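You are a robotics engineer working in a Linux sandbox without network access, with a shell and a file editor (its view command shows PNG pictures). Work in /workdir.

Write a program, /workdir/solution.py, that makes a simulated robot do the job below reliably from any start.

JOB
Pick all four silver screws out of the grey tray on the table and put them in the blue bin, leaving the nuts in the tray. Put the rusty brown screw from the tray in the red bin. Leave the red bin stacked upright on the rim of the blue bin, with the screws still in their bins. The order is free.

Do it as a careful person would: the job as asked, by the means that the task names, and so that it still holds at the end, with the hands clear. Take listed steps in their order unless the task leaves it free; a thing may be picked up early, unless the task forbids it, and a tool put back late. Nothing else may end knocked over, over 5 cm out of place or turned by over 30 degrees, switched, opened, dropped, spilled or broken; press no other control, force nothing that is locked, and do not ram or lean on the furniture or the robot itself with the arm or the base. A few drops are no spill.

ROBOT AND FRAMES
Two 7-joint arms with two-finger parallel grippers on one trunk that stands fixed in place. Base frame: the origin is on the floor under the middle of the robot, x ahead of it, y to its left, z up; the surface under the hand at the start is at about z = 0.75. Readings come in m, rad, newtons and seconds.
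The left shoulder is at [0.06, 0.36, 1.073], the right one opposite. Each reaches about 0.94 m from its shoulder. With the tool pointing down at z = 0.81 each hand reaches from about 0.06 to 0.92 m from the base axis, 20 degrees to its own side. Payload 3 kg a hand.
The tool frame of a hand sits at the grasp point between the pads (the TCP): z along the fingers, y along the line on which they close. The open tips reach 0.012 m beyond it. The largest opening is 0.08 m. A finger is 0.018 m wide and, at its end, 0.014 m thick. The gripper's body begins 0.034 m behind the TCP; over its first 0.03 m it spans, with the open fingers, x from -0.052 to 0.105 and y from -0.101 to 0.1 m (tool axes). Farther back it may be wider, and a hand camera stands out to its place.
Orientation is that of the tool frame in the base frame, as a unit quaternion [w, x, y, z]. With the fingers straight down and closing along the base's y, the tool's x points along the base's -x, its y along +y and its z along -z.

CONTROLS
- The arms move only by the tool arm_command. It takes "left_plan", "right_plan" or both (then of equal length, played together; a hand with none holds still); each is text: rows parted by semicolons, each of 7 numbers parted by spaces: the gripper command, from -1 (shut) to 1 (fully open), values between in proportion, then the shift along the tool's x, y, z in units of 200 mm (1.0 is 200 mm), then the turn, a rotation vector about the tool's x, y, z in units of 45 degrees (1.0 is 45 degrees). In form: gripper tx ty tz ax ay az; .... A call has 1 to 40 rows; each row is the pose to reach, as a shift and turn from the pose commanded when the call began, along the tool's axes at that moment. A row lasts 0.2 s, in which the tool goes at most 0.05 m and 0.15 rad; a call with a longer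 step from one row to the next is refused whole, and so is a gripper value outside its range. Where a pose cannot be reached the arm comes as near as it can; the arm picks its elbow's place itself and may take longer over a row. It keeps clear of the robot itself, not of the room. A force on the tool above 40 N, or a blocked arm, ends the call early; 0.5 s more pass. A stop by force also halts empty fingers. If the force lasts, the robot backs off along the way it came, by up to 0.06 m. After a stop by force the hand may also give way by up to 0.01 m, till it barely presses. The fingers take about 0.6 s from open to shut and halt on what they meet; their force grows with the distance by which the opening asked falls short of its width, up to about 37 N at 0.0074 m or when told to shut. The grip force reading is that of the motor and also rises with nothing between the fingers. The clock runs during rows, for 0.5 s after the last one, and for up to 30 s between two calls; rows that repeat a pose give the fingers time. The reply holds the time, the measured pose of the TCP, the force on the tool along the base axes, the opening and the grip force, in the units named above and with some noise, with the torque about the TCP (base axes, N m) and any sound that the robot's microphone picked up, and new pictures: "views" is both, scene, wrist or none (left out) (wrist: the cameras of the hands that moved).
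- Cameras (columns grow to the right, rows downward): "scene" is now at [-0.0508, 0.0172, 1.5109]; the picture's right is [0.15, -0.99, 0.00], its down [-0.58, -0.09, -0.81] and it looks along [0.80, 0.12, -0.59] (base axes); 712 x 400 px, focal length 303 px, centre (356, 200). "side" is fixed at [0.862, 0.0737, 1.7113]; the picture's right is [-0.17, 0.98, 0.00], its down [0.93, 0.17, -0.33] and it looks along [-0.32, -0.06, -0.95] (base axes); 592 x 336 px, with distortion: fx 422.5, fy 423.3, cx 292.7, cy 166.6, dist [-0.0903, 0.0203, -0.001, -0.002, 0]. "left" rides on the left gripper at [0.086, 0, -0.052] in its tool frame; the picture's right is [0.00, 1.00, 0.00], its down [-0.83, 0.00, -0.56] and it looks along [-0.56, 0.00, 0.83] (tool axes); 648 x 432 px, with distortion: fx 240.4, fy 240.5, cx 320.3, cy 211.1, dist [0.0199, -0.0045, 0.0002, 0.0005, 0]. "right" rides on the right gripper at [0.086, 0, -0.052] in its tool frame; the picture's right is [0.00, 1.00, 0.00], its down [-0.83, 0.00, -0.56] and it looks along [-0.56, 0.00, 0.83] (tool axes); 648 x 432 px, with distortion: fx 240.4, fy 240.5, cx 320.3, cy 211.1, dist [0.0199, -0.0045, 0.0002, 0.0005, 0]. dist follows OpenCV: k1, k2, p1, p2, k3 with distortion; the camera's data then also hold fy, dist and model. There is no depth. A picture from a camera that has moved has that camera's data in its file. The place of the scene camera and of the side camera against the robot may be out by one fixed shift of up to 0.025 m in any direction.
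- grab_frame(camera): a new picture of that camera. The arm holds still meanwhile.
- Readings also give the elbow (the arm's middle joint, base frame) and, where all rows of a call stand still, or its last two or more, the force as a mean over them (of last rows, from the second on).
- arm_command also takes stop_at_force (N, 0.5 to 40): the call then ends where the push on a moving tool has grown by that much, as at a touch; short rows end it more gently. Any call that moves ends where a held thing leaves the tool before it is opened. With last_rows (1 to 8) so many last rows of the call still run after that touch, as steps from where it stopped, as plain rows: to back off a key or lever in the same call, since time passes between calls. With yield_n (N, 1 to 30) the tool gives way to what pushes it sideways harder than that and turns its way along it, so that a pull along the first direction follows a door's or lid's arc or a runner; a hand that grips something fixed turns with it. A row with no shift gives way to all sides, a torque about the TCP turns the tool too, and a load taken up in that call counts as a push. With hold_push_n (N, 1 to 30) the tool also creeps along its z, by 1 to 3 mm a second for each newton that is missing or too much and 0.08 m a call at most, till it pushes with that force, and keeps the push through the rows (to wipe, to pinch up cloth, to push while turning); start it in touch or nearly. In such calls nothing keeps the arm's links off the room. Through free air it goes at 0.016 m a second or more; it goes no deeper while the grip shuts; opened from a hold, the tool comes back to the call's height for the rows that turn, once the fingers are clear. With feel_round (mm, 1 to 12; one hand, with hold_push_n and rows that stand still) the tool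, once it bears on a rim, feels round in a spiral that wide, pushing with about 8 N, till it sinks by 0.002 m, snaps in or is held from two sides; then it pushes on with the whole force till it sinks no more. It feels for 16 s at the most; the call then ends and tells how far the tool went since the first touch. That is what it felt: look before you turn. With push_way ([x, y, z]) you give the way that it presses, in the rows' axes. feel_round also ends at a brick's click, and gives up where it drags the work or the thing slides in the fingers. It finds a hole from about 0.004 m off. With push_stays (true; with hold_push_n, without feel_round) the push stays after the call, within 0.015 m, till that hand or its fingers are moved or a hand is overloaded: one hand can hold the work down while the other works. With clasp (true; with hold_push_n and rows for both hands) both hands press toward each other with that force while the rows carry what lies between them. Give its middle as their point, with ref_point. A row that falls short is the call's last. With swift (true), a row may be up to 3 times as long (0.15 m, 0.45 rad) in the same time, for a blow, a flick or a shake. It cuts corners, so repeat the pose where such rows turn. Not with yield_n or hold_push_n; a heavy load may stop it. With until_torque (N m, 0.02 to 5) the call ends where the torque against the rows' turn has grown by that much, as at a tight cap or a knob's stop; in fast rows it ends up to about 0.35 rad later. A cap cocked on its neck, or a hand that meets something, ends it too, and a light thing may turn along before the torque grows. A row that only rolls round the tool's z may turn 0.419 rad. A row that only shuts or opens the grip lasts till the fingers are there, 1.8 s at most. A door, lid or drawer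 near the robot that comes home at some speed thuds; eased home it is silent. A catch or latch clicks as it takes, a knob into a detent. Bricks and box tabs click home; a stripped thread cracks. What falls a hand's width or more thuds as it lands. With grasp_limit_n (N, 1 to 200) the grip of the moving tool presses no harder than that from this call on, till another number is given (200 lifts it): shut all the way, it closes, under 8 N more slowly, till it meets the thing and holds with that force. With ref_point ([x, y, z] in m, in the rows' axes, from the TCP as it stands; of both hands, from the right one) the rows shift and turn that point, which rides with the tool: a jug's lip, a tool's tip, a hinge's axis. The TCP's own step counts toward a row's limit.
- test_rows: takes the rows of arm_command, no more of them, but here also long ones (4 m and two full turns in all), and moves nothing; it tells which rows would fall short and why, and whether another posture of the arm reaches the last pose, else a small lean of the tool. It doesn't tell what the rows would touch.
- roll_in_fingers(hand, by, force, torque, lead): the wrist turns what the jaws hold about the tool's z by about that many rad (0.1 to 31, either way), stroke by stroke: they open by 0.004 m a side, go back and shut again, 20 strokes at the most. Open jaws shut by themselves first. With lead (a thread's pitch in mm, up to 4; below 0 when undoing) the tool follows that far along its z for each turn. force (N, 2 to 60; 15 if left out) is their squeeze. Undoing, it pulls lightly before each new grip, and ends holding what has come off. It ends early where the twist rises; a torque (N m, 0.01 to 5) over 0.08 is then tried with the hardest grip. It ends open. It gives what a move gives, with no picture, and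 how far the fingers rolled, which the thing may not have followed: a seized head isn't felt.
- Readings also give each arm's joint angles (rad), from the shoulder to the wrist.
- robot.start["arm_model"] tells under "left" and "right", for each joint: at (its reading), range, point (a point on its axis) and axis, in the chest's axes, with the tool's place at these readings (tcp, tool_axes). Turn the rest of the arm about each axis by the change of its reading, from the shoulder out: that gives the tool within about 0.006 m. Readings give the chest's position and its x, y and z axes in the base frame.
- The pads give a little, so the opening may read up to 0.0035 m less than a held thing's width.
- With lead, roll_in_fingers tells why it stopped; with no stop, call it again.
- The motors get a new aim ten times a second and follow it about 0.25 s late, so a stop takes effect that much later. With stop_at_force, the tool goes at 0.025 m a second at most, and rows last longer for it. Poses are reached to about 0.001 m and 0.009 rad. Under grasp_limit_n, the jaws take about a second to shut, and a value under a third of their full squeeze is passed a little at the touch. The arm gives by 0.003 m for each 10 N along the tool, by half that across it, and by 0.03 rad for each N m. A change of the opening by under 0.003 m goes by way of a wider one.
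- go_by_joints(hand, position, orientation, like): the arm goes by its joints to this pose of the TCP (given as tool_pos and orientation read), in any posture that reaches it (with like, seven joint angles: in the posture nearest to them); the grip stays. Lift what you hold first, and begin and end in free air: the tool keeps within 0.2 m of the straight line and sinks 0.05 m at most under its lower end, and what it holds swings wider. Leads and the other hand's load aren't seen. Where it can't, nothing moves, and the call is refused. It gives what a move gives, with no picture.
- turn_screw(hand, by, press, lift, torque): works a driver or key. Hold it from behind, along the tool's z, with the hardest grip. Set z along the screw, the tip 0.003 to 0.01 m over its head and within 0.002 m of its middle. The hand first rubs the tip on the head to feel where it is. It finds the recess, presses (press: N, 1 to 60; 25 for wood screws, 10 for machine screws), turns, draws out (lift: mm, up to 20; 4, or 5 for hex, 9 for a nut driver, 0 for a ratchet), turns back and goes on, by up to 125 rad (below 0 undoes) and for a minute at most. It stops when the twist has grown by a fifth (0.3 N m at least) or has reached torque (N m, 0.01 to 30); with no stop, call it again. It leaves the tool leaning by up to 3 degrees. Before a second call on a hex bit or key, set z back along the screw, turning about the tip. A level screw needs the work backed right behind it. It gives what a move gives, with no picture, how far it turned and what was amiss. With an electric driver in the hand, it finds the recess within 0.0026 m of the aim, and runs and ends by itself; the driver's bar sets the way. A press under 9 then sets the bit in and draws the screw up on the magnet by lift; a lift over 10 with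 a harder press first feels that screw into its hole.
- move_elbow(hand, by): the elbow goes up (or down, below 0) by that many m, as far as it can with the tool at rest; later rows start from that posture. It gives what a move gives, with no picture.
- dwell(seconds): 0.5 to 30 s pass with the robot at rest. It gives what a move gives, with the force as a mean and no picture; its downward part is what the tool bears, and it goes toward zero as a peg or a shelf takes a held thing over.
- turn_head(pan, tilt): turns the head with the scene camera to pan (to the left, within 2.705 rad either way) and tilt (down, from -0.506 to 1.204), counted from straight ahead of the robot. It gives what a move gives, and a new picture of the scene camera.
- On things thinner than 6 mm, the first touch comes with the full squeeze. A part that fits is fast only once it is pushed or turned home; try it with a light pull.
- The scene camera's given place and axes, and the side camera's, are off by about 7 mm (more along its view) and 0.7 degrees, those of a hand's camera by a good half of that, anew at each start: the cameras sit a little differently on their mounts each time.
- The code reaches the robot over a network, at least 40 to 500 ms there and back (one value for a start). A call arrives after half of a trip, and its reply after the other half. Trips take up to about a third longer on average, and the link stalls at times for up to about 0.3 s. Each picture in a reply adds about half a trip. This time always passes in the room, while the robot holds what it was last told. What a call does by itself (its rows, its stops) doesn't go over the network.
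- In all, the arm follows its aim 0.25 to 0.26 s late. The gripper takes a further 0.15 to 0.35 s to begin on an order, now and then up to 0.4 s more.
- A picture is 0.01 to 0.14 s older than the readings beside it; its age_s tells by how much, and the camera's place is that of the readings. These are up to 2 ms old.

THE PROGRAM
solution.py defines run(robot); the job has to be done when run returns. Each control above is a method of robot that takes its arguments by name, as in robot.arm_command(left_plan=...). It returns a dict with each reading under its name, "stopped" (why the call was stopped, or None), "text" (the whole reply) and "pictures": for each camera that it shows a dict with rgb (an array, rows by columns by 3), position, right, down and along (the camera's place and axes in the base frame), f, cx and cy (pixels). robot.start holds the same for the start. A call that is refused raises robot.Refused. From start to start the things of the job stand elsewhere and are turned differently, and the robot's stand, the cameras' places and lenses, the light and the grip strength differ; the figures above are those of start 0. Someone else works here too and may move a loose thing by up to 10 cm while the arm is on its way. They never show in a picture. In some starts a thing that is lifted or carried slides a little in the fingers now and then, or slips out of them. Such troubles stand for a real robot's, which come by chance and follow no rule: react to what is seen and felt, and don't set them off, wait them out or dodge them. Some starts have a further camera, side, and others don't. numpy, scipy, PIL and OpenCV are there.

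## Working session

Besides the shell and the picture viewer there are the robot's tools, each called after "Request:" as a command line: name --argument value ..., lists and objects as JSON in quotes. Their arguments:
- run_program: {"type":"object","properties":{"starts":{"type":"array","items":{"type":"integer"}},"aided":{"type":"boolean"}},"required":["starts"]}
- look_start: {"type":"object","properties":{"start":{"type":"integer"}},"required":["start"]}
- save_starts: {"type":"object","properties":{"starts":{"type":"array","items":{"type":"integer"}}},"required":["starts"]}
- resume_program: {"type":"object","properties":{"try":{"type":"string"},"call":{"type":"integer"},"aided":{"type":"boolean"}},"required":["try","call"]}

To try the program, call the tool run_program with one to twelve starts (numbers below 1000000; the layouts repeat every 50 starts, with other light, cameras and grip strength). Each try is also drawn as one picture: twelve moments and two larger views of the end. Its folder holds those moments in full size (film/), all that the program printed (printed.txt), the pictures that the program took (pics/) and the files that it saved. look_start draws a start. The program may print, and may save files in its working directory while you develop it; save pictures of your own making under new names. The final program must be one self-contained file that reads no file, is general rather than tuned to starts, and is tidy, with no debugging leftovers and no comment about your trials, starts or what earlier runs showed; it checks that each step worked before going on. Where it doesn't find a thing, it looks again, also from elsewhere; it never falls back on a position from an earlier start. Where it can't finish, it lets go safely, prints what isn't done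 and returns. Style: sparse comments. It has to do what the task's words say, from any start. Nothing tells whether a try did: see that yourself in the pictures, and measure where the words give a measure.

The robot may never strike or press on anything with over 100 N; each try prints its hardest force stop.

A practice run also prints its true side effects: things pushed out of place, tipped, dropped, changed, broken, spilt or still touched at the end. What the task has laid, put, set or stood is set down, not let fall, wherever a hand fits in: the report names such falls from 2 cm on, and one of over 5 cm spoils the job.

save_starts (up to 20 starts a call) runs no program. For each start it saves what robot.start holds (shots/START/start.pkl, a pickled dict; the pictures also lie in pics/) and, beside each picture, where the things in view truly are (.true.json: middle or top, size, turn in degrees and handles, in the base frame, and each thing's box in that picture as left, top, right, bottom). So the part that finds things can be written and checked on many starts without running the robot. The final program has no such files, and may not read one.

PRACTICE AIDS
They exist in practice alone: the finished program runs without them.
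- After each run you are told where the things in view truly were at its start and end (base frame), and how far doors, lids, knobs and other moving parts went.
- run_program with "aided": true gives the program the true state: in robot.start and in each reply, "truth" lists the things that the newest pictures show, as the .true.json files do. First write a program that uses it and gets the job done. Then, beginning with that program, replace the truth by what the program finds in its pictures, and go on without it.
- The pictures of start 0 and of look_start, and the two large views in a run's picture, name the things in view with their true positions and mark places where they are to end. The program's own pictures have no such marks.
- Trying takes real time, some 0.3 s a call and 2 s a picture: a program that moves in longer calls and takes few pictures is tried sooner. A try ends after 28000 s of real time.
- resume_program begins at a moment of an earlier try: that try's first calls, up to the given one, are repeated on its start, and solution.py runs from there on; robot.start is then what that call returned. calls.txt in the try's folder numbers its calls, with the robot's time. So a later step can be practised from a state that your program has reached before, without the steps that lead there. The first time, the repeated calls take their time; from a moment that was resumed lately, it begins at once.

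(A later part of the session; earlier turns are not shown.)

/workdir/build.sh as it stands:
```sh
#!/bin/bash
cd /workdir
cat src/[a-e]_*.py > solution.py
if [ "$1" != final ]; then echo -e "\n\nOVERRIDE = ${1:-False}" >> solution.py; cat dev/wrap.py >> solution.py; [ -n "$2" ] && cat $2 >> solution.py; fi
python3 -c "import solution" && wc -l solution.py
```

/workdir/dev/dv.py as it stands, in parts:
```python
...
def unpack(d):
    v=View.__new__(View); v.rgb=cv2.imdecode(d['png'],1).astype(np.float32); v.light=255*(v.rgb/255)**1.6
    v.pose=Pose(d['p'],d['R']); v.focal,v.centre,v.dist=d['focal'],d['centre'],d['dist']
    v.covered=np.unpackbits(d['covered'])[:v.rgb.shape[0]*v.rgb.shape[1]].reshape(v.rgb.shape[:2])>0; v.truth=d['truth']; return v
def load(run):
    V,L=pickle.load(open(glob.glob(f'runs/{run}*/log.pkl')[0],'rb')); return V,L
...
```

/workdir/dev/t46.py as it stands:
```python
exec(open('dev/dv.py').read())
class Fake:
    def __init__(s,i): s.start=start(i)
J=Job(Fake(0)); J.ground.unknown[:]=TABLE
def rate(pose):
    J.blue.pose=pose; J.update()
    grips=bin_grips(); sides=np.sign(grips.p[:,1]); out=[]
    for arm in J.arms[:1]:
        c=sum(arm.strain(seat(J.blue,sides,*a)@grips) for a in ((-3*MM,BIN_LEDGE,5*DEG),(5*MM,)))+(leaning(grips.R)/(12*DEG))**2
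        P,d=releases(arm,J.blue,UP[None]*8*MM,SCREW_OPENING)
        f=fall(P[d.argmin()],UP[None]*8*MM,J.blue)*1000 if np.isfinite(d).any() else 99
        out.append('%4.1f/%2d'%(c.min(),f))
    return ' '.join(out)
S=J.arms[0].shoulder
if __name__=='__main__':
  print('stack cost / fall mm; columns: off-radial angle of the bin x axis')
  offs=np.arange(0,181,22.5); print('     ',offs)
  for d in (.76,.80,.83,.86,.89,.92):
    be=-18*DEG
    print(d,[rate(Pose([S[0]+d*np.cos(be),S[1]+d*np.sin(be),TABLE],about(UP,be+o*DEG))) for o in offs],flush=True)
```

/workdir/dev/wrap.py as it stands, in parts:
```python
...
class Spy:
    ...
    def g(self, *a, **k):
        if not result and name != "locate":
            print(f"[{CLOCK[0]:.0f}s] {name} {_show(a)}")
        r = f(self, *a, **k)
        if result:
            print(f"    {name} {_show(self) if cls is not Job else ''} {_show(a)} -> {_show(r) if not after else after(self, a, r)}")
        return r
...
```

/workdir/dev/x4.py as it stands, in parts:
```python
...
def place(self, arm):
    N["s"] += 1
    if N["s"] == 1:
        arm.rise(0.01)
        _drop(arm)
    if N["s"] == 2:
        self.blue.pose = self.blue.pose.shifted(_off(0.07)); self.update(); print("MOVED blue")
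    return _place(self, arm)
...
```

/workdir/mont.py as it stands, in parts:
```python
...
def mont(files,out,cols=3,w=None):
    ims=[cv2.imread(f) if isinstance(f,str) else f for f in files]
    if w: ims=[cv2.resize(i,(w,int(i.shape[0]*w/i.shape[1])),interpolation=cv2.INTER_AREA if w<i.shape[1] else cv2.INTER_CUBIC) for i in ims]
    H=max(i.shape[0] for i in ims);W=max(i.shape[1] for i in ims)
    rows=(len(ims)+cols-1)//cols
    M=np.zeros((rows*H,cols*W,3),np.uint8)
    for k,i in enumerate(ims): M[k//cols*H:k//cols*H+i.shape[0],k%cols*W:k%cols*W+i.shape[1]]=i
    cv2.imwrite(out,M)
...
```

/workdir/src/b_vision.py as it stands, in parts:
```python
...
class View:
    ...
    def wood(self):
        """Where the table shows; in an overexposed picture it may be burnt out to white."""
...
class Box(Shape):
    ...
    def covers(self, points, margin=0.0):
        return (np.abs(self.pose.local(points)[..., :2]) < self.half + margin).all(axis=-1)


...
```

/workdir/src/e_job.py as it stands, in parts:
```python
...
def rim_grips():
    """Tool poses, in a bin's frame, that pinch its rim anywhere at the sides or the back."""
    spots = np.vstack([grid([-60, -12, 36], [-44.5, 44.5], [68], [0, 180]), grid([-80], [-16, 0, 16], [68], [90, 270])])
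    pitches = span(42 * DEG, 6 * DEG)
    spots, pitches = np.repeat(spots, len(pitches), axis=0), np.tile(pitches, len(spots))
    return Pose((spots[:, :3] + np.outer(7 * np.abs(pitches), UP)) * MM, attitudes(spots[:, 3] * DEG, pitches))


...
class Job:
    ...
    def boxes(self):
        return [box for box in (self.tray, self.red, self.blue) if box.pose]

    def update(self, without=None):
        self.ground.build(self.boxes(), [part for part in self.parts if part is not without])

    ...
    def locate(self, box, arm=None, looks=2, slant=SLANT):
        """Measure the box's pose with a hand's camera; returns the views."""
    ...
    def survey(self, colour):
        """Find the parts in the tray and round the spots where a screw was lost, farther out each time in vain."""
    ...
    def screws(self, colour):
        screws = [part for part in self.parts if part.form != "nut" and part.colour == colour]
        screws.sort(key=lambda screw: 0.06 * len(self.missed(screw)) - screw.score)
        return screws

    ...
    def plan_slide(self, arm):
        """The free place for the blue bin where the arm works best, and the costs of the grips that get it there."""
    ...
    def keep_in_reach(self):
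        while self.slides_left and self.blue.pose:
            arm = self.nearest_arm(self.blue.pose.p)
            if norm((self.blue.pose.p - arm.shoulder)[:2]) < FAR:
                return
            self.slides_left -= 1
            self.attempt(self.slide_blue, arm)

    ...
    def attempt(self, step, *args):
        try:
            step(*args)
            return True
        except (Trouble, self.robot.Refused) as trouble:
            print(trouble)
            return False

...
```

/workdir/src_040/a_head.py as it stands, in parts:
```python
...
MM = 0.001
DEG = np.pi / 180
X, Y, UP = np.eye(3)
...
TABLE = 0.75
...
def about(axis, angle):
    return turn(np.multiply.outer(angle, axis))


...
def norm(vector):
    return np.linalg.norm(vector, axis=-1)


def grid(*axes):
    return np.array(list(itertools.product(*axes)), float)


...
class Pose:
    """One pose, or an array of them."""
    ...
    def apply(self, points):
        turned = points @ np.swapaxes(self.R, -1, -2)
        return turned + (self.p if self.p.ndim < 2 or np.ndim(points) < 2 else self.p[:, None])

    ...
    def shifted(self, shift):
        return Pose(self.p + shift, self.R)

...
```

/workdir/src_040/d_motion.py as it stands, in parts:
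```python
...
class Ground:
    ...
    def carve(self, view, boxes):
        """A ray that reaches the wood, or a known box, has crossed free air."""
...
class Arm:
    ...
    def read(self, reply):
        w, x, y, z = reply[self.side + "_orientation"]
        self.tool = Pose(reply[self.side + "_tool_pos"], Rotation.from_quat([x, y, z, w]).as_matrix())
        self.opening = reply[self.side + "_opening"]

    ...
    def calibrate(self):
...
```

```bash
cd /workdir; ./build.sh final; R=$(ls runs | tail -1); echo $R; awk '/slide_blue/{f=1} /survey/{f=0} /stack \(\)/{f=1} f' runs/$R/trace.txt | cut -c1-200 | head -70; grep -v "^ \|^\[" runs/$R/trace.txt
```

```text
1508 solution.py
045_start40
[50s] slide_blue (left)
    find blue bin ((v8), [0.922  0.0779 0.75  ] yaw 128.0 p/r -0.0/0.0) -> ([0.9223 0.0785 0.75  ] yaw 127.8 p/r -0.0/0.0, 0.9821, [0. 0. 0.])
    find blue bin ((v8, v9), [0.9223 0.0785 0.75  ] yaw 127.8 p/r -0.0/0.0) -> ([0.9223 0.0782 0.75  ] yaw 128.0 p/r -0.0/0.0, 0.9863, [-0.0003  0.0009 -0.0022])
    learn_tilt left ([-0.0003  0.0009 -0.0022]) -> [1.4318 5.6397 6.6271]
there is no room to slide the blue bin nearer
[65s] slide_blue (left)
    find blue bin ((v10), [0.9223 0.0782 0.75  ] yaw 128.0 p/r -0.0/0.0) -> ([0.9221 0.0784 0.75  ] yaw 127.9 p/r -0.0/0.0, 0.9867, [0. 0. 0.])
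    find blue bin ((v10, v11), [0.9221 0.0784 0.75  ] yaw 127.9 p/r -0.0/0.0) -> ([0.9221 0.0783 0.75  ] yaw 128.0 p/r -0.0/0.0, 0.9931, [-0.0005  0.0005 -0.0016])
    learn_tilt left ([-0.0005  0.0005 -0.0016]) -> [1.2953 5.7639 6.2371]
there is no room to slide the blue bin nearer
[80s] slide_blue (left)
    find blue bin ((v12), [0.9221 0.0783 0.75  ] yaw 128.0 p/r -0.0/0.0) -> ([0.9223 0.0781 0.75  ] yaw 127.9 p/r -0.0/0.0, 0.9867, [0. 0. 0.])
    find blue bin ((v12, v13), [0.9223 0.0781 0.75  ] yaw 127.9 p/r -0.0/0.0) -> ([0.9222 0.0781 0.75  ] yaw 128.0 p/r -0.0/0.0, 0.9908, [ 0.0006  0.0008 -0.0007])
    learn_tilt left ([ 0.0006  0.0008 -0.0007]) -> [1.4146 5.9329 6.0914]
there is no room to slide the blue bin nearer
[706s] stack ()
    find blue bin ((v67), [0.9221 0.0782 0.75  ] yaw 128.0 p/r -0.0/0.0) -> ([0.9223 0.0785 0.75  ] yaw 127.9 p/r -0.0/0.0, 0.9867, [0. 0. 0.])
    find blue bin ((v67, v68), [0.9223 0.0785 0.75  ] yaw 127.9 p/r -0.0/0.0) -> ([0.9223 0.0783 0.75  ] yaw 128.1 p/r -0.0/0.0, 0.9908, [-0.0001  0.0002 -0.0015])
    learn_tilt left ([-0.0001  0.0002 -0.0015]) -> [1.3941 5.9719 5.8375]
    find red bin ((v69), [0.432 0.125 0.75 ] yaw -0.9 p/r -0.0/0.0) -> ([0.4323 0.1252 0.75  ] yaw -0.8 p/r -0.0/0.0, 1.0000, [0. 0. 0.])
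    find red bin ((v69, v70), [0.4323 0.1252 0.75  ] yaw -0.8 p/r -0.0/0.0) -> ([0.432  0.1253 0.75  ] yaw -0.8 p/r -0.0/0.0, 0.9958, [-0.0014 -0.0008 -0.0007])
    learn_tilt left ([-0.0014 -0.0008 -0.0007]) -> [1.1913 5.8513 5.7361]
neither arm reaches over the blue bin
[742s] stack ()
    find blue bin ((v71), [0.9223 0.0783 0.75  ] yaw 128.1 p/r -0.0/0.0) -> ([0.9222 0.0782 0.75  ] yaw 127.9 p/r -0.0/0.0, 0.9830, [0. 0. 0.])
    find blue bin ((v71, v72), [0.9222 0.0782 0.75  ] yaw 127.9 p/r -0.0/0.0) -> ([0.922  0.0783 0.75  ] yaw 127.9 p/r -0.0/0.0, 0.9685, [ 0.0009 -0.0001 -0.0004])
    learn_tilt left ([ 0.0009 -0.0001 -0.0004]) -> [1.3066 5.8396 5.6848]
    find red bin ((v73), [0.432  0.1253 0.75  ] yaw -0.8 p/r -0.0/0.0) -> ([0.4323 0.1252 0.75  ] yaw -0.8 p/r -0.0/0.0, 1.0000, [0. 0. 0.])
    find red bin ((v73, v74), [0.4323 0.1252 0.75  ] yaw -0.8 p/r -0.0/0.0) -> ([0.4321 0.1255 0.75  ] yaw -0.9 p/r -0.0/0.0, 0.9729, [-0.0003 -0.0035 -0.0006])
    learn_tilt left ([-0.0003 -0.0035 -0.0006]) -> [1.2747 5.4523 5.6193]
neither arm reaches over the blue bin
[768s] stack ()
    find blue bin ((v75), [0.922  0.0783 0.75  ] yaw 127.9 p/r -0.0/0.0) -> ([0.9222 0.078  0.75  ] yaw 127.9 p/r -0.0/0.0, 0.9702, [0. 0. 0.])
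    find blue bin ((v75, v76), [0.9222 0.078  0.75  ] yaw 127.9 p/r -0.0/0.0) -> ([0.9222 0.078  0.75  ] yaw 128.0 p/r -0.0/0.0, 0.9814, [-0.0001  0.0002 -0.0008])
    learn_tilt left ([-0.0001  0.0002 -0.0008]) -> [1.2615 5.4693 5.5369]
    find red bin ((v77), [0.4321 0.1255 0.75  ] yaw -0.9 p/r -0.0/0.0) -> ([0.4319 0.1255 0.75  ] yaw -0.8 p/r -0.0/0.0, 0.9957, [0. 0. 0.])
    find red bin ((v77, v78), [0.4319 0.1255 0.75  ] yaw -0.8 p/r -0.0/0.0) -> ([0.4325 0.1256 0.75  ] yaw -0.8 p/r -0.0/0.0, 0.9642, [ 0.0038  0.0004 -0.0001])
    learn_tilt left ([ 0.0038  0.0004 -0.0001]) -> [1.6036 5.5035 5.5291]
neither arm reaches over the blue bin
[792s] stack ()
    find blue bin ((v79), [0.9222 0.078  0.75  ] yaw 128.0 p/r -0.0/0.0) -> ([0.9222 0.0783 0.75  ] yaw 127.9 p/r -0.0/0.0, 0.9719, [0. 0. 0.])
    find blue bin ((v79, v80), [0.9222 0.0783 0.75  ] yaw 127.9 p/r -0.0/0.0) -> ([0.9222 0.0783 0.75  ] yaw 128.0 p/r -0.0/0.0, 0.9819, [ 0.0004  0.0002 -0.0007])
    learn_tilt left ([ 0.0004  0.0002 -0.0007]) -> [1.6329 5.5194 5.4677]
    find red bin ((v81), [0.4325 0.1256 0.75  ] yaw -0.8 p/r -0.0/0.0) -> ([0.4325 0.1253 0.75  ] yaw -0.7 p/r -0.0/0.0, 1.0000, [0. 0. 0.])
    find red bin ((v81, v82), [0.4325 0.1253 0.75  ] yaw -0.7 p/r -0.0/0.0) -> ([0.4321 0.1251 0.75  ] yaw -0.7 p/r -0.0/0.0, 0.9934, [-0.0016  0.0016  0.0008])
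    learn_tilt left ([-0.0016  0.0016  0.0008]) -> [1.5107 5.6398 5.5259]
neither arm reaches over the blue bin
[816s] stack ()
    find blue bin ((v83), [0.9222 0.0783 0.75  ] yaw 128.0 p/r -0.0/0.0) -> ([0.9223 0.0781 0.75  ] yaw 127.9 p/r -0.0/0.0, 0.9887, [0. 0. 0.])
    find blue bin ((v83, v84), [0.9223 0.0781 0.75  ] yaw 127.9 p/r -0.0/0.0) -> ([0.922  0.0781 0.75  ] yaw 127.9 p/r -0.0/0.0, 0.9708, [ 0.0013 -0.0004 -0.001 ])
    learn_tilt left ([ 0.0013 -0.0004 -0.001 ]) -> [1.6041 5.6144 5.455 ]
    find red bin ((v85), [0.4321 0.1251 0.75  ] yaw -0.7 p/r -0.0/0.0) -> ([0.4321 0.1253 0.75  ] yaw -0.7 p/r -0.0/0.0, 1.0000, [0. 0. 0.])
    find red bin ((v85, v86), [0.4321 0.1253 0.75  ] yaw -0.7 p/r -0.0/0.0) -> ([0.4322 0.1256 0.75  ] yaw -0.8 p/r -0.0/0.0, 0.9771, [-0.0002 -0.0023 -0.0004])
    learn_tilt left ([-0.0002 -0.0023 -0.0004]) -> [1.5889 5.4626 5.4296]
neither arm reaches over the blue bin
[845s] stack ()
    find blue bin ((v87), [0.922  0.0781 0.75  ] yaw 127.9 p/r -0.0/0.0) -> ([0.9223 0.0783 0.75  ] yaw 127.9 p/r -0.0/0.0, 0.9628, [0. 0. 0.])
    find blue bin ((v87, v88), [0.9223 0.0783 0.75  ] yaw 127.9 p/r -0.0/0.0) -> ([0.9222 0.0782 0.75  ] yaw 128.0 p/r -0.0/0.0, 0.9751, [ 0.0006  0.0005 -0.0017])
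    learn_tilt left ([ 0.0006  0.0005 -0.0017]) -> [1.6269 5.4936 5.3223]
    find red bin ((v89), [0.4322 0.1256 0.75  ] yaw -0.8 p/r -0.0/0.0) -> ([0.4322 0.1253 0.75  ] yaw -0.8 p/r -0.0/0.0, 1.0000, [0. 0. 0.])
    find red bin ((v89, v90), [0.4322 0.1253 0.75  ] yaw -0.8 p/r -0.0/0.0) -> ([0.4325 0.1254 0.75  ] yaw -0.9 p/r -0.0/0.0, 0.9527, [ 0.002  -0.0003 -0.0002])
    learn_tilt left ([ 0.002  -0.0003 -0.0002]) -> [1.7423 5.4775 5.3127]
neither arm reaches over the blue bin
[867s] stack ()
    find blue bin ((v91), [0.9222 0.0782 0.75  ] yaw 128.0 p/r -0.0/0.0) -> ([0.9223 0.0781 0.75  ] yaw 127.9 p/r -0.0/0.0, 0.9829, [0. 0. 0.])
    find blue bin ((v91, v92), [0.9223 0.0781 0.75  ] yaw 127.9 p/r -0.0/0.0) -> ([0.9224 0.0782 0.75  ] yaw 128.0 p/r -0.0/0.0, 0.9948, [ 0.      0.0009 -0.0002])
    learn_tilt left ([ 0.      0.0009 -0.0002]) -> [1.7449 5.5276 5.3016]
    find red bin ((v93), [0.4325 0.1254 0.75  ] yaw -0.9 p/r -0.0/0.0) -> ([0.4323 0.1254 0.75  ] yaw -0.7 p/r -0.0/0.0, 1.0000, [0. 0. 0.])
    find red bin ((v93, v94), [0.4323 0.1254 0.75  ] yaw -0.7 p/r -0.0/0.0) -> ([0.4322 0.1252 0.75  ] yaw -0.7 p/r -0.0/0.0, 0.9912, [-0.0003  0.0013  0.0007])
    learn_tilt left ([-0.0003  0.0013  0.0007]) -> [1.7296 5.5949 5.339 ]
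there is no room to slide the blue bin nearer
there is no room to slide the blue bin nearer
there is no room to slide the blue bin nearer
neither arm reaches over the blue bin
neither arm reaches over the blue bin
neither arm reaches over the blue bin
neither arm reaches over the blue bin
neither arm reaches over the blue bin
neither arm reaches over the blue bin
neither arm reaches over the blue bin
neither arm reaches over the blue bin
Not done: the red bin is not stacked on the blue bin.
```

```bash
cd /workdir; cat > dev/t48.py <<'E'
exec(open('dev/t46.py').read().split("if __name__")[0])
V,L=load('045_start40')
G=J.ground; G.__init__(); J.blue.pose=None
home=Pose([.9223,.0782,.75],about(UP,128*DEG))
for k in range(len(V[:10])):
    if V[k]['p'][2]>1.4: continue
    if k<3: continue
    G.carve(unpack(V[k]),J.boxes())
    if k==4: J.blue.pose=home
    J.update()
J.blue.pose=None; J.update()
i0,j0=((home.p[:2]-G.CORNER)/G.CELL).astype(int)
def pic(H):
    im=cv2.applyColorMap(np.clip((H[i0-90:i0+90,j0-90:j0+90]-TABLE)/0.12*255,0,255).astype(np.uint8),cv2.COLORMAP_JET)
    im=cv2.resize(im,None,fx=3,fy=3,interpolation=0)
    way=(S-home.p)*[1,1,0]
    for P,c in ((home,(255,255,255)),(home.shifted(way/norm(way)*.038),(0,0,0))):
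        q=(P.apply(grid([-.085,.085],[-.051,.051],[0])[[0,1,3,2]])[:,:2]-home.p[:2])/G.CELL*3+270
        cv2.polylines(im,[q[:,::-1].astype(np.int32)],True,c,1)
    return im[::-1,::-1].copy()
mont([pic(G.tight),unpack(V[8]).rgb[...,::-1].astype(np.uint8),unpack(V[9]).rgb[...,::-1].astype(np.uint8),np.dstack([unpack(V[9]).wood*255]*3).astype(np.uint8)],'v/a.png',2)
E
python3 dev/t48.py
```

```text
(no output)
```

View /workdir/v/a.png

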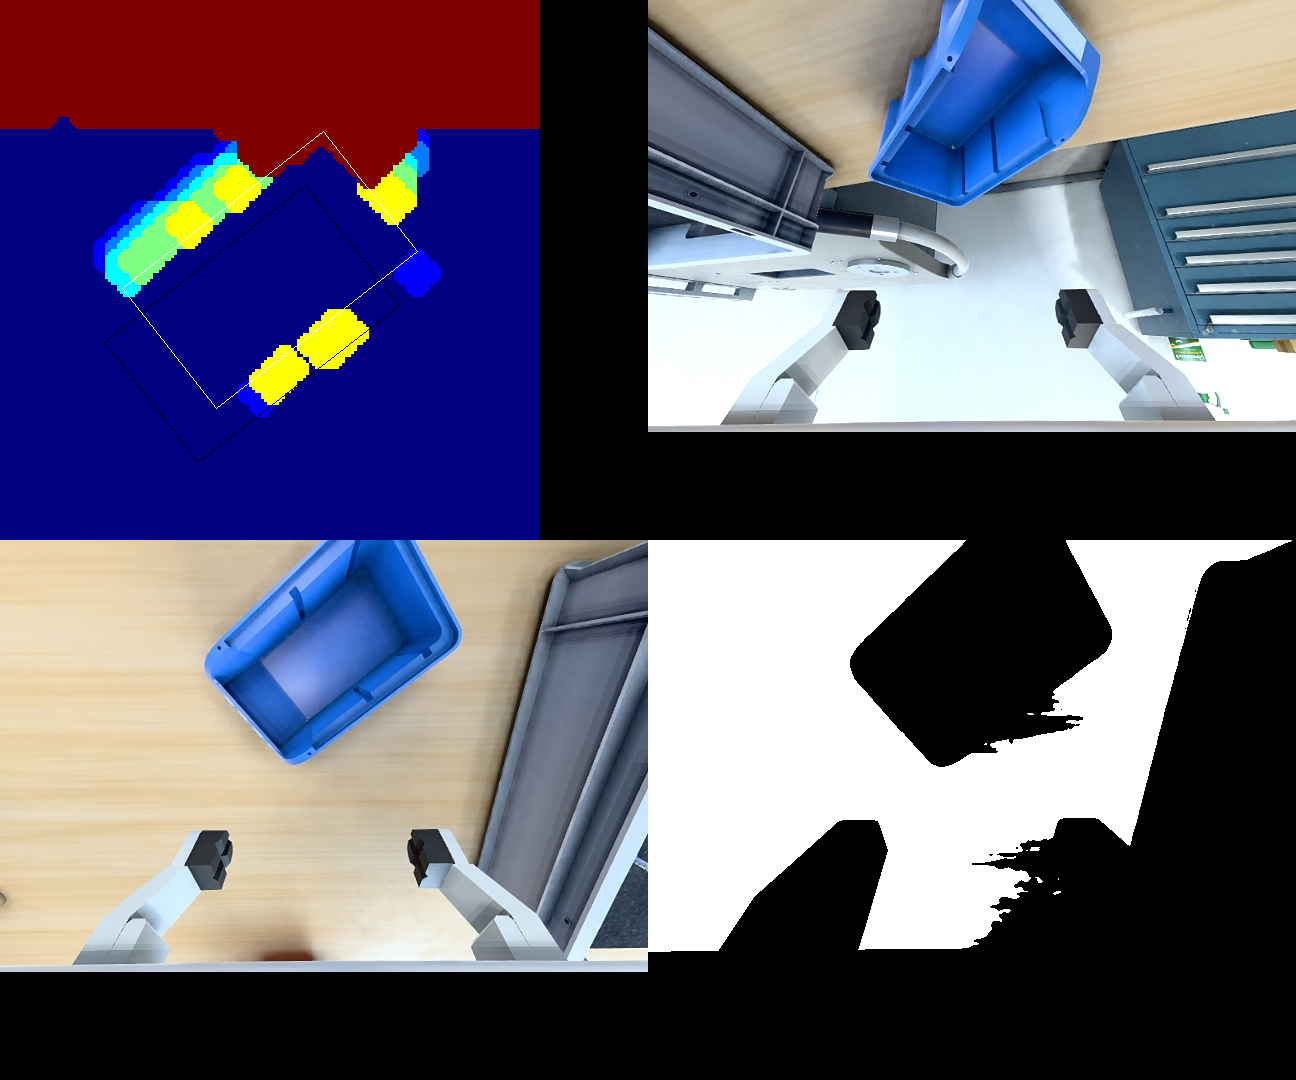

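```bash
cd /workdir; python3 - <<'E'
import sys; sys.path.insert(0,'dev'); from sub import sub
sub('d', '''    def build(self, boxes, parts):
        for box in boxes:
            self.unknown[box.covers(self.coarse, 6 * MM)] = TABLE
''', '''    def clear(self, box, margin):
        self.unknown[box.covers(self.coarse, margin)] = TABLE

    def build(self, boxes, parts):
        for box in boxes:
            self.clear(box, 6 * MM)
''')
sub('e', '''        home, grips, options = self.blue.pose, rim_grips(), []
        take =''', '''        # In the bin's shadow the table does not look like wood.
        self.ground.clear(self.blue, 0.03)
        self.update()
        home, grips, options = self.blue.pose, rim_grips(), []
        take =''')
sub('e', '''        self.keep_in_reach()
        if not self.screws(colour):
            self.survey(colour)
''', '''        if not self.screws(colour):
            self.survey(colour)
        self.keep_in_reach()
''')
E
cat >> dev/t48.py <<'E'
J.blue.pose=home; J.update(); place,c=J.plan_slide(J.arms[0]); g=rim_grips()[c.argmin()]
print(yaw(place),place.p-home.p,c.min(),np.isfinite(c).sum(),g.p,np.degrees(np.arcsin(g.R[2,0])),rate(place))
E
python3 dev/t48.py; ./build.sh False
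```

```text
128.0 [-0.0361  0.0118  0.    ] 12.075730723870288 4 [0.036  0.0445 0.0717] -29.999999999999996  4.7/17
1687 solution.py
```

Request:
run_program --starts '[40]' --aided true

```text
start 40: the program ran to its end; ended at 866 s after 479 calls; force stops 0; side effects: none; picture: runs/046_start40/film.png
truly, at the start (base frame, m): button head screw middle [0.75, -0.21, 0.826], turned -90.0 degrees; blue parts bin middle [0.922, 0.078, 0.787], turned -142.0 degrees; button head screw middle [0.738, -0.33, 0.819], turned -90.0 degrees; button head screw middle [0.81, -0.33, 0.826], turned -90.0 degrees; button head screw middle [0.858, -0.33, 0.819], turned -90.0 degrees; rusty screw middle [0.738, -0.27, 0.819], turned -90.0 degrees; red parts bin middle [0.432, 0.125, 0.787], turned 89.0 degrees; blue bin's stacking rim top [0.923, 0.077, 0.819], turned -142.0 degrees; scale power key middle [0.522, -0.599, 0.784], slid to -0.0 (shut 0.0, open 0.002)
truly, at the end (base frame, m): blue parts bin middle [0.885, 0.087, 0.787], turned -143.0 degrees; rusty screw middle [0.951, 0.058, 0.826], turned 32.0 degrees; red parts bin middle [0.884, 0.088, 0.857], turned -143.0 degrees; blue bin's stacking rim top [0.886, 0.086, 0.819], turned -143.0 degrees; scale power key middle [0.522, -0.599, 0.784], slid to -0.0 (shut 0.0, open 0.002); scale tare key middle [0.522, -0.635, 0.784], slid to -0.0 (shut 0.0, open 0.002); gauge lifting knob middle [0.55, -0.865, 0.919], slid to -0.0 (shut 0.0, open 0.025); scale part dial middle [0.531, -0.742, 0.793], turned to -45.0 degrees (shut -45.0, open 45.0); gauge power key middle [0.536, -0.865, 0.886], slid to -0.0 (shut 0.0, open 0.002); counting scale middle [0.62, -0.67, 0.782], turned -90.0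 degrees; pick-up magnet middle [0.63, 0.51, 0.783], turned -90.0 degrees; tapped test plate middle [0.61, 0.69, 0.76], turned -90.0 degrees
truly, parts that move: scale power key slides from 0 (shut) to 2 (open) mm: -0 at the start, -0 to -0 on the way, -0 at the end; scale tare key slides from 0 (shut) to 2 (open) mm: -0 at the start, -0 to -0 on the way, -0 at the end; gauge lifting knob slides from 0 (shut) to 25 (open) mm: -0 at the start, -0 to -0 on the way, -0 at the end; scale part dial turns from -45 (shut) to 45 (open) degrees: -45 at the start, -45 to -45 on the way, -45 at the end; top right small parts cabinet drawer slides from 0 (shut) to 125 (open) mm: 0 at the start, 0 to 0 on the way, 0 at the end; middle right small parts cabinet drawer slides from 0 (shut) to 125 (open) mm: 0 at the start, 0 to 0 on the way, 0 at the end; bottom right small parts cabinet drawer slides from 0 (shut) to 125 (open) mm: 0 at the start, 0 to 0 on the way, 0 at the end; middle third small parts cabinet drawer slides from 0 (shut) to 125 (open) mm: 0 at the start, 0 to 0 on the way, 0 at the end
check [-0.1  0.3  0.  -0.  -0.3  0. ] 0
cpu 39 views 77
```

```bash
cd /workdir; ./build.sh final; R=$(ls runs | tail -1); echo $R; awk '/slide_blue/{f=1} /\] pick/{f=0} /stack \(\)/{f=1} f' runs/$R/trace.txt | grep -v "learn_tilt" | cut -c1-190 | head -45; grep -v "^ \|^\[" runs/$R/trace.txt | uniq -c
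```

```text
1514 solution.py
046_start40
[78s] slide_blue (left)
    find blue bin ((v12), [0.9217 0.077  0.75  ] yaw 127.9 p/r -0.0/0.0) -> ([0.922  0.0785 0.75  ] yaw 127.8 p/r -0.0/0.0, 0.9912, [0. 0. 0.])
    find blue bin ((v12, v13), [0.922  0.0785 0.75  ] yaw 127.8 p/r -0.0/0.0) -> ([0.9221 0.0783 0.75  ] yaw 128.0 p/r -0.0/0.0, 0.9932, [-0.0005  0.0005 -0.0018])
    plan_slide  (left) -> [0.886  0.0901 0.75  ] yaw 128.0 p/r -0.0/0.0 cost 12.6
    refine blue bin (v14) step [ 0.0532 -0.3398  0.      0.      0.     -0.8451] share 0.98
    feel left ([0.8651 0.0796 0.8209] yaw 127.9 p/r 24.0/0.0, 3) -> False at [0.8656 0.0803 0.821 ] yaw 128.0 p/r 24.1/0.1 F [0.3, 0.2, -0.8]
    set_grip left (0, 7) -> 0.0114
    set_grip left (0) -> 0.0108
    pinch  (left, blue bin, poses, ..., ((poses, 0.0600))) -> [0.036  0.0445 0.0714] yaw -0.0 p/r 23.9/0.0
    feel left ([0.8288 0.0911 0.8244] yaw 128.0 p/r 23.9/0.0, 4) -> False at [0.83   0.0902 0.8249] yaw 128.1 p/r 23.6/-0.2 F [-0.4, 0.7, -0.8]
    feel left ([0.8288 0.0911 0.8214] yaw 128.0 p/r 23.9/0.0) -> False at [0.8291 0.0905 0.8218] yaw 127.8 p/r 23.7/0.3 F [0.0, -0.7, -0.5]
    set_grip left (0.0320) -> 0.0319
      #74 TRUTH blue parts bin [0.922, 0.078, 0.787] -142.0 -> [0.887, 0.089, 0.787] -142.0 tilt 0
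    find blue bin ((v15), [0.886  0.0901 0.75  ] yaw 128.0 p/r -0.0/0.0) -> ([0.8874 0.089  0.75  ] yaw 127.3 p/r -0.0/0.0, 1.0000, [0. 0. 0.])
    find blue bin ((v15, v16), [0.8874 0.089  0.75  ] yaw 127.3 p/r -0.0/0.0) -> ([0.8874 0.0892 0.75  ] yaw 127.4 p/r -0.0/0.0, 1.0000, [0.0004 0.0014 0.0004])
[771s] stack ()
    find blue bin ((v69), [0.8871 0.0894 0.75  ] yaw 127.4 p/r -0.0/0.0) -> ([0.8876 0.0894 0.75  ] yaw 127.4 p/r -0.0/0.0, 0.9918, [0. 0. 0.])
    find blue bin ((v69, v70), [0.8876 0.0894 0.75  ] yaw 127.4 p/r -0.0/0.0) -> ([0.8874 0.0893 0.75  ] yaw 127.5 p/r -0.0/0.0, 1.0000, [-0.0019  0.002  -0.0001])
    find red bin ((v71), [0.4318 0.1251 0.75  ] yaw -1.0 p/r -0.0/0.0) -> ([0.4321 0.1247 0.75  ] yaw -0.9 p/r -0.0/0.0, 0.9731, [0. 0. 0.])
    find red bin ((v71, v72), [0.4321 0.1247 0.75  ] yaw -0.9 p/r -0.0/0.0) -> ([0.4322 0.125  0.75  ] yaw -0.9 p/r -0.0/0.0, 0.9822, [0.0018 0.0018 0.0002])
[805s] take_red (left, ..., ((poses, 0.0300), (poses, 0.0100)))
    refine red bin (v73) step [ 1.0573  0.4245  0.      0.      0.     -4.1627] share 0.96
    feel left ([0.4221 0.1688 0.8044] yaw -1.1 p/r 24.0/0.0, 3) -> False at [0.4212 0.1694 0.8047] yaw -1.3 p/r 23.9/-0.1 F [-0.4, 0.0, 0.6]
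    set_grip left (0, 7) -> 0.0084
    set_grip left (0) -> 0.0084
    pinch  (left, red bin, poses, ..., ((poses, 0.0300), (poses, 0.0100))) -> [-0.0129  0.0432  0.0547] yaw -0.0 p/r 23.9/0.0
[819s] place_red (left)
      #454 TRUTH red parts bin [0.432, 0.125, 0.787] 89.0 -> [0.765, 0.163, 0.892] -30.0 tilt 24
    find blue bin ((v74), [0.8874 0.0893 0.75  ] yaw 127.5 p/r -0.0/0.0) -> ([0.8877 0.0893 0.75  ] yaw 127.5 p/r -0.0/0.0, 0.9856, [0. 0. 0.])
      #459 TRUTH red parts bin [0.765, 0.163, 0.892] -30.0 -> [0.887, 0.09, 0.86] -143.0 tilt 5
         blue [0.887, 0.089, 0.787] -142.0 0         red  [0.887, 0.09, 0.86] -143.0 5
    feel left ([0.8584 0.0536 0.8694] yaw 125.3 p/r 23.8/5.0, 2) -> True at [0.8586 0.0532 0.8739] yaw 125.2 p/r 23.9/4.8 F [-0.4, -0.5, -0.5]
      #462 TRUTH red parts bin [0.887, 0.09, 0.86] -143.0 -> [0.882, 0.088, 0.863] -143.0 tilt 5
         blue [0.887, 0.088, 0.787] -143.0 0         red  [0.882, 0.088, 0.863] -143.0 5
    feel left ([0.854  0.0503 0.8759] yaw 125.3 p/r 23.8/5.0, 6) -> False at [0.8537 0.051  0.876 ] yaw 125.1 p/r 24.1/5.2 F [0.6, -0.1, -1.3]
      #464 TRUTH red parts bin [0.882, 0.088, 0.863] -143.0 -> [0.884, 0.088, 0.858] -143.0 tilt 0
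         blue [0.885, 0.087, 0.787] -143.0 0         red  [0.884, 0.088, 0.858] -143.0 0
    feel left ([0.8566 0.0523 0.8757] yaw 127.5 p/r 23.9/0.0, 4) -> False at [0.8562 0.0526 0.8755] yaw 127.4 p/r 23.8/0.0 F [0.2, -0.3, -1.0]
         blue [0.885, 0.087, 0.787] -143.0 0         red  [0.884, 0.088, 0.857] -143.0 0
    feel left ([0.8562 0.0519 0.8707] yaw 127.5 p/r 23.9/0.0, 2) -> True at [0.8563 0.0525 0.8738] yaw 127.4 p/r 23.8/0.0 F [0.0, 0.7, -0.1]
    set_grip left (0.0320) -> 0.0323
[852s] check_stack ()
    refine red bin (v75, v76) step [-0.1823  0.7347  0.0389 -0.032  -5.7416 -3.2716] share 0.92
    refine blue bin (v75, v76) step [-0.0481  0.4223  0.      0.      0.     -3.5291] share 0.97
check [-0.1  0.3  0.  -0.  -0.3  0. ] 0
      1 check [-0.1  0.3  0.  -0.  -0.3  0. ] 0
```

```bash
cd /workdir; python3 - <<'E'
import sys; sys.path.insert(0,'dev'); from sub import sub
sub('e', '''    aside = np.clip(12 * arm.load[:, 1].mean(), -0.55, 0.55) if len(arm.load) else 0.0
''', '''    aside = np.clip(12 * arm.load[:, 1].mean(), -0.55, 0.55) if len(arm.load) else 0.0
    level = np.arcsin(arm.rest.R[2, 0]) if arm.rest else 0.0
''')
sub('e', '''    cost += np.abs(pitch) * (1.5 + 10 * abs(aside))
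''', '''    cost += 1.5 * np.abs(pitch) + 10 * abs(aside) * np.abs(pitch - level)
''')
E
cat > dev/x7.py <<'E'


def _do(self):
    global rim_grips
    [a.calibrate() for a in self.arms]; [self.locate(b) for b in self.bins.values()]; self.locate(self.tray, looks=3)
    whole = rim_grips()
    pitch = np.degrees(np.arcsin(whole.R[:, 2, 0]))
    for name, keep in (("back, steep", (whole.p[:, 0] < -0.07) & (pitch < -29)), ("side back, low", (abs(whole.p[:, 0] + 0.06) < 0.001) & (pitch < -23)),
                       ("front, steep", (whole.p[:, 0] > 0.03) & (np.abs(pitch) > 29))):
        print(name)
        rim_grips = lambda: whole[keep]
        self.attempt(self.slide_blue, self.arms[0])
    for arm in self.arms:
        self.attempt(arm.park)
Job.do = _do
E
./build.sh False dev/x7.py
```

```text
1703 solution.py
```

Request:
run_program --starts '[26,14]' --aided true

```text
start 26: the program ran to its end; ended at 217 s after 120 calls; force stops 0; side effects: blue bin was pushed out of place; picture: runs/047_start26/film.png
truly, at the start (base frame, m): button head screw middle [0.7, -0.063, 0.826], turned -90.0 degrees; blue parts bin middle [0.841, 0.158, 0.787], turned -24.0 degrees; button head screw middle [0.688, -0.183, 0.819], turned -90.0 degrees; button head screw middle [0.76, -0.183, 0.826], turned -90.0 degrees; button head screw middle [0.808, -0.183, 0.819], turned -90.0 degrees; rusty screw middle [0.688, -0.123, 0.819], turned -90.0 degrees; red parts bin middle [0.46, 0.208, 0.787], turned -37.0 degrees; blue bin's stacking rim top [0.841, 0.159, 0.819], turned -24.0 degrees; grey tray middle [0.75, -0.123, 0.809], turned -90.0 degrees; hex nut middle [0.776, -0.091, 0.817], turned -105.0 degrees; hex nut middle [0.785, -0.11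, 0.817], turned -71.0 degrees; foam insert middle [0.75, -0.123, 0.784], turned -90.0 degrees; hex nut middle [0.802, -0.108, 0.817], turned -48.0 degrees; hex nut middle [0.807, -0.097, 0.817], turned -85.0 degrees; hex nut middle [0.798, -0.066, 0.817], turned -62.0 degrees; hex nut middle [0.805, -0.051, 0.817], turned -39.0 degrees
truly, at the end (base frame, m): blue parts bin middle [0.767, 0.163, 0.787], turned -24.0 degrees; red parts bin middle [0.46, 0.208, 0.787], turned -37.0 degrees; blue bin's stacking rim top [0.767, 0.164, 0.819], turned -24.0 degrees; gauge lifting knob middle [0.5, -0.815, 0.919], slid to -0.0 (shut 0.0, open 0.025); scale power key middle [0.472, -0.549, 0.784], slid to -0.0 (shut 0.0, open 0.002); scale tare key middle [0.472, -0.585, 0.784], slid to -0.0 (shut 0.0, open 0.002); gauge power key middle [0.485, -0.815, 0.886], slid to -0.0 (shut 0.0, open 0.002); scale part dial middle [0.481, -0.692, 0.793], turned to -45.0 degrees (shut -45.0, open 45.0); counting scale middle [0.57, -0.62, 0.782], turned -90.0 degrees; pick-up magnet middle [0.58, 0.56, 0.783], turned -90.0 degrees; thickness gauge middle [0.525, -0.815, 0.842], turned -90.0 degrees; tapped test plate middle [0.56, 0.74, 0.76], turned -90.0 degrees
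truly, parts that move: gauge lifting knob slides from 0 (shut) to 25 (open) mm: -0 at the start, -0 to -0 on the way, -0 at the end; scale power key slides from 0 (shut) to 2 (open) mm: -0 at the start, -0 to -0 on the way, -0 at the end; scale tare key slides from 0 (shut) to 2 (open) mm: -0 at the start, -0 to -0 on the way, -0 at the end; scale part dial turns from -45 (shut) to 45 (open) degrees: -45 at the start, -45 to -45 on the way, -45 at the end; top right small parts cabinet drawer slides from 0 (shut) to 125 (open) mm: 0 at the start, 0 to 0 on the way, 0 at the end; middle right small parts cabinet drawer slides from 0 (shut) to 125 (open) mm: 0 at the start, 0 to 0 on the way, 0 at the end; bottom right small parts cabinet drawer slides from 0 (shut) to 125 (open) mm: 0 at the start, 0 to 0 on the way, 0 at the end; gauge power key slides from 0 (shut) to 2 (open) mm: -0 at the start, -0 to -0 on the way, -0 at the end
back, steep|side back, low|the left arm cannot get there|front, steep
cpu 20 views 24

start 14: the program ran to its end; ended at 244 s after 128 calls; force stops 0; side effects: blue bin was pushed out of place; picture: runs/047_start14/film.png
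truly, at the start (base frame, m): button head screw middle [0.7, -0.096, 0.826], turned -90.0 degrees; blue parts bin middle [0.89, 0.123, 0.787], turned 32.0 degrees; button head screw middle [0.688, -0.216, 0.819], turned -90.0 degrees; button head screw middle [0.76, -0.216, 0.826], turned -90.0 degrees; button head screw middle [0.808, -0.216, 0.819], turned -90.0 degrees; rusty screw middle [0.688, -0.156, 0.819], turned -90.0 degrees; red parts bin middle [0.314, 0.09, 0.787], turned -166.0 degrees; blue bin's stacking rim top [0.889, 0.124, 0.819], turned 32.0 degrees; scale power key middle [0.472, -0.549, 0.784], slid to -0.0 (shut 0.0, open 0.002); scale tare key middle [0.472, -0.585, 0.784], slid to -0.0 (shut 0.0, open 0.002); counting scale middle [0.57, -0.62, 0.782], turned -90.0 degrees; hex nut middle [0.805, -0.084, 0.817], turned -39.0 degrees; grey tray middle [0.75, -0.156, 0.809], turned -90.0 degrees; hex nut middle [0.798, -0.099, 0.817], turned -62.0 degrees; hex nut middle [0.776, -0.124, 0.817], turned -105.0 degrees; hex nut middle [0.785, -0.143, 0.817], turned -71.0 degrees
truly, at the end (base frame, m): blue parts bin middle [0.76, 0.154, 0.787], turned 4.0 degrees; red parts bin middle [0.314, 0.09, 0.787], turned -166.0 degrees; blue bin's stacking rim top [0.76, 0.155, 0.819], turned 4.0 degrees; gauge lifting knob middle [0.5, -0.815, 0.919], slid to -0.0 (shut 0.0, open 0.025); scale power key middle [0.472, -0.549, 0.784], slid to -0.0 (shut 0.0, open 0.002); scale tare key middle [0.472, -0.585, 0.784], slid to -0.0 (shut 0.0, open 0.002); gauge power key middle [0.485, -0.815, 0.886], slid to -0.0 (shut 0.0, open 0.002); scale part dial middle [0.481, -0.692, 0.793], turned to -45.0 degrees (shut -45.0, open 45.0); counting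 scale middle [0.57, -0.62, 0.782], turned -90.0 degrees; pick-up magnet middle [0.58, 0.56, 0.783], turned -90.0 degrees; thickness gauge middle [0.525, -0.815, 0.842], turned -90.0 degrees; tapped test plate middle [0.56, 0.74, 0.76], turned -90.0 degrees
truly, parts that move: scale power key slides from 0 (shut) to 2 (open) mm: -0 at the start, -0 to -0 on the way, -0 at the end; scale tare key slides from 0 (shut) to 2 (open) mm: -0 at the start, -0 to -0 on the way, -0 at the end; gauge lifting knob slides from 0 (shut) to 25 (open) mm: -0 at the start, -0 to -0 on the way, -0 at the end; scale part dial turns from -45 (shut) to 45 (open) degrees: -45 at the start, -45 to -45 on the way, -45 at the end; top right small parts cabinet drawer slides from 0 (shut) to 125 (open) mm: 0 at the start, 0 to 0 on the way, 0 at the end; middle right small parts cabinet drawer slides from 0 (shut) to 125 (open) mm: 0 at the start, 0 to 0 on the way, 0 at the end; bottom right small parts cabinet drawer slides from 0 (shut) to 125 (open) mm: 0 at the start, 0 to 0 on the way, 0 at the end; gauge power key slides from 0 (shut) to 2 (open) mm: -0 at the start, -0 to -0 on the way, -0 at the end
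back, steep|side back, low|the fingers did not close on the blue bi|front, steep
cpu 19 views 25
```

```bash
cd /workdir; ./build.sh final; for R in $(ls runs | tail -2); do echo == $R; awk '/slide_blue/{f=1} f' runs/$R/trace.txt | grep -v "learn_tilt\|find " | cut -c1-170 | head -45; done
```

```text
1515 solution.py
== 047_start14
[90s] slide_blue (left)
    plan_slide  (left) -> [0.8584 0.1454 0.75  ] yaw -80.4 p/r -0.0/0.0 cost 8.5
    refine blue bin (v14) step [-0.3356 -0.5499  0.      0.      0.     12.7559] share 0.79
    feel left ([0.8457 0.1907 0.8217] yaw -147.6 p/r 30.0/0.0, 3) -> False at [0.8453 0.191  0.8202] yaw -147.4 p/r 29.9/-0.2 F [0.9, 0.2, -0.5]
    set_grip left (0, 7) -> 0.0081
    set_grip left (0) -> 0.0081
    pinch  (left, blue bin, poses, ..., ((poses, 0.0600))) -> [-0.08   -0.0001  0.0702] yaw -90.0 p/r 29.9/0.0
    feel left ([0.8449 0.2243 0.8232] yaw -170.4 p/r 29.9/0.0, 4) -> False at [0.845  0.2244 0.8237] yaw -170.6 p/r 30.0/-0.0 F [0.2, -0.5, 0.0]
    feel left ([0.8449 0.2243 0.8202] yaw -170.4 p/r 29.9/0.0) -> False at [0.8441 0.2243 0.8207] yaw -170.5 p/r 30.0/-0.2 F [-0.2, -0.1, 0.6]
    set_grip left (0.0320) -> 0.0319
      #74 TRUTH blue parts bin [0.89, 0.123, 0.787] 32.0 -> [0.859, 0.144, 0.787] 9.0 tilt 0
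side back, low
[152s] slide_blue (left)
    plan_slide  (left) -> [0.821  0.1419 0.75  ] yaw -102.7 p/r -0.0/0.0 cost 5.5
    refine blue bin (v19) step [-1.3399 -0.4404  0.      0.      0.     -4.4057] share 0.87
    feel left ([0.8048 0.1987 0.8231] yaw 99.0 p/r 42.0/0.0, 3) -> True at [0.8039 0.1993 0.8337] yaw 99.1 p/r 42.3/0.1 F [-0.1, -0.1, 1.3]
    set_grip left (0.0320) -> 0.0318
the fingers did not close on the blue bin's wall
front, steep
[180s] slide_blue (left)
      #99 TRUTH blue parts bin [0.859, 0.144, 0.787] 9.0 -> [0.796, 0.143, 0.787] 4.0 tilt 0
    plan_slide  (left) -> [0.7593 0.1541 0.75  ] yaw -86.1 p/r -0.0/0.0 cost 4.3
    refine blue bin (v22) step [ 0.363   0.5914  0.      0.      0.     -4.542 ] share 1.00
    feel left ([0.7543 0.1043 0.8217] yaw 93.7 p/r -30.0/0.0, 3) -> False at [0.7554 0.1033 0.8207] yaw 93.7 p/r -30.0/-0.3 F [-0.7, -0.5, -0.2]
    set_grip left (0, 7) -> 0.0115
    set_grip left (0) -> 0.0112
    pinch  (left, blue bin, poses, ..., ((poses, 0.0600))) -> [ 0.0374 -0.0445  0.0708] yaw 180.0 p/r -29.9/0.0
    feel left ([0.7175 0.1138 0.8238] yaw 93.9 p/r -29.9/0.0, 4) -> False at [0.7179 0.1145 0.8239] yaw 93.9 p/r -29.9/0.1 F [-0.4, -0.2, 0.0]
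    feel left ([0.7175 0.1138 0.8208] yaw 93.9 p/r -29.9/0.0) -> True at [0.7178 0.1144 0.8212] yaw 93.9 p/r -30.1/0.2 F [-0.2, 0.2, 1.5]
    set_grip left (0.0320) -> 0.0319
      #121 TRUTH blue parts bin [0.796, 0.143, 0.787] 4.0 -> [0.76, 0.154, 0.787] 4.0 tilt 0
== 047_start26
[80s] slide_blue (left)
    plan_slide  (left) -> [0.8027 0.1539 0.75  ] yaw -136.0 p/r -0.0/0.0 cost 3.6
    refine blue bin (v14) step [-1.4304 -0.5762  0.      0.      0.     -3.2614] share 0.87
    feel left ([0.8587 0.2386 0.8217] yaw 155.8 p/r 30.0/0.0, 3) -> False at [0.8587 0.2384 0.8215] yaw 155.9 p/r 29.8/-0.0 F [0.0, 0.4, 1.2]
    set_grip left (0, 7) -> 0.0082
    set_grip left (0) -> 0.0082
    pinch  (left, blue bin, poses, ..., ((poses, 0.0600))) -> [-0.08   -0.0155  0.0713] yaw -90.0 p/r 30.2/0.0
    feel left ([0.8495 0.2206 0.8243] yaw 134.0 p/r 30.2/0.0, 4) -> False at [0.8496 0.2205 0.8243] yaw 134.0 p/r 30.4/-0.2 F [0.9, -0.6, -0.8]
    feel left ([0.8495 0.2206 0.8213] yaw 134.0 p/r 30.2/0.0) -> False at [0.8496 0.2207 0.8218] yaw 134.0 p/r 30.4/-0.2 F [0.3, -0.7, -1.2]
    set_grip left (0.0320) -> 0.0319
      #74 TRUTH blue parts bin [0.841, 0.158, 0.787] -24.0 -> [0.802, 0.153, 0.787] -46.0 tilt 0
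side back, low
[144s] slide_blue (left)
    plan_slide  (left) -> [0.7808 0.1844 0.75  ] yaw -158.4 p/r -0.0/0.0 cost inf
the left arm cannot get there
front, steep
[160s] slide_blue (left)
    plan_slide  (left) -> [0.7657 0.1632 0.75  ] yaw -114.3 p/r -0.0/0.0 cost 3.3
    refine blue bin (v21) step [ 0.6442 -0.3219  0.      0.      0.      2.7382] share 0.99
    feel left ([0.7448 0.1599 0.8217] yaw 43.8 p/r -30.0/0.0, 3) -> False at [0.7448 0.1602 0.8209] yaw 43.8 p/r -30.0/0.0 F [-0.5, 0.6, 0.5]
    set_grip left (0, 7) -> 0.0113
    set_grip left (0) -> 0.0111
    pinch  (left, blue bin, poses, ..., ((poses, 0.0600))) -> [ 0.0357 -0.0445  0.071 ] yaw 180.0 p/r -30.0/0.0
    feel left ([0.7104 0.149  0.824 ] yaw 65.7 p/r -30.0/0.0, 4) -> False at [0.7106 0.1486 0.8245] yaw 65.7 p/r -30.0/0.1 F [0.8, -0.3, -0.8]
    feel left ([0.7104 0.149  0.821 ] yaw 65.7 p/r -30.0/0.0) -> False at [0.7102 0.1488 0.8217] yaw 65.6 p/r -30.1/0.2 F [0.4, -0.2, 0.2]
    set_grip left (0.0320) -> 0.0317
      #113 TRUTH blue parts bin [0.802, 0.153, 0.787] -46.0 -> [0.767, 0.163, 0.787] -24.0 tilt 0
```

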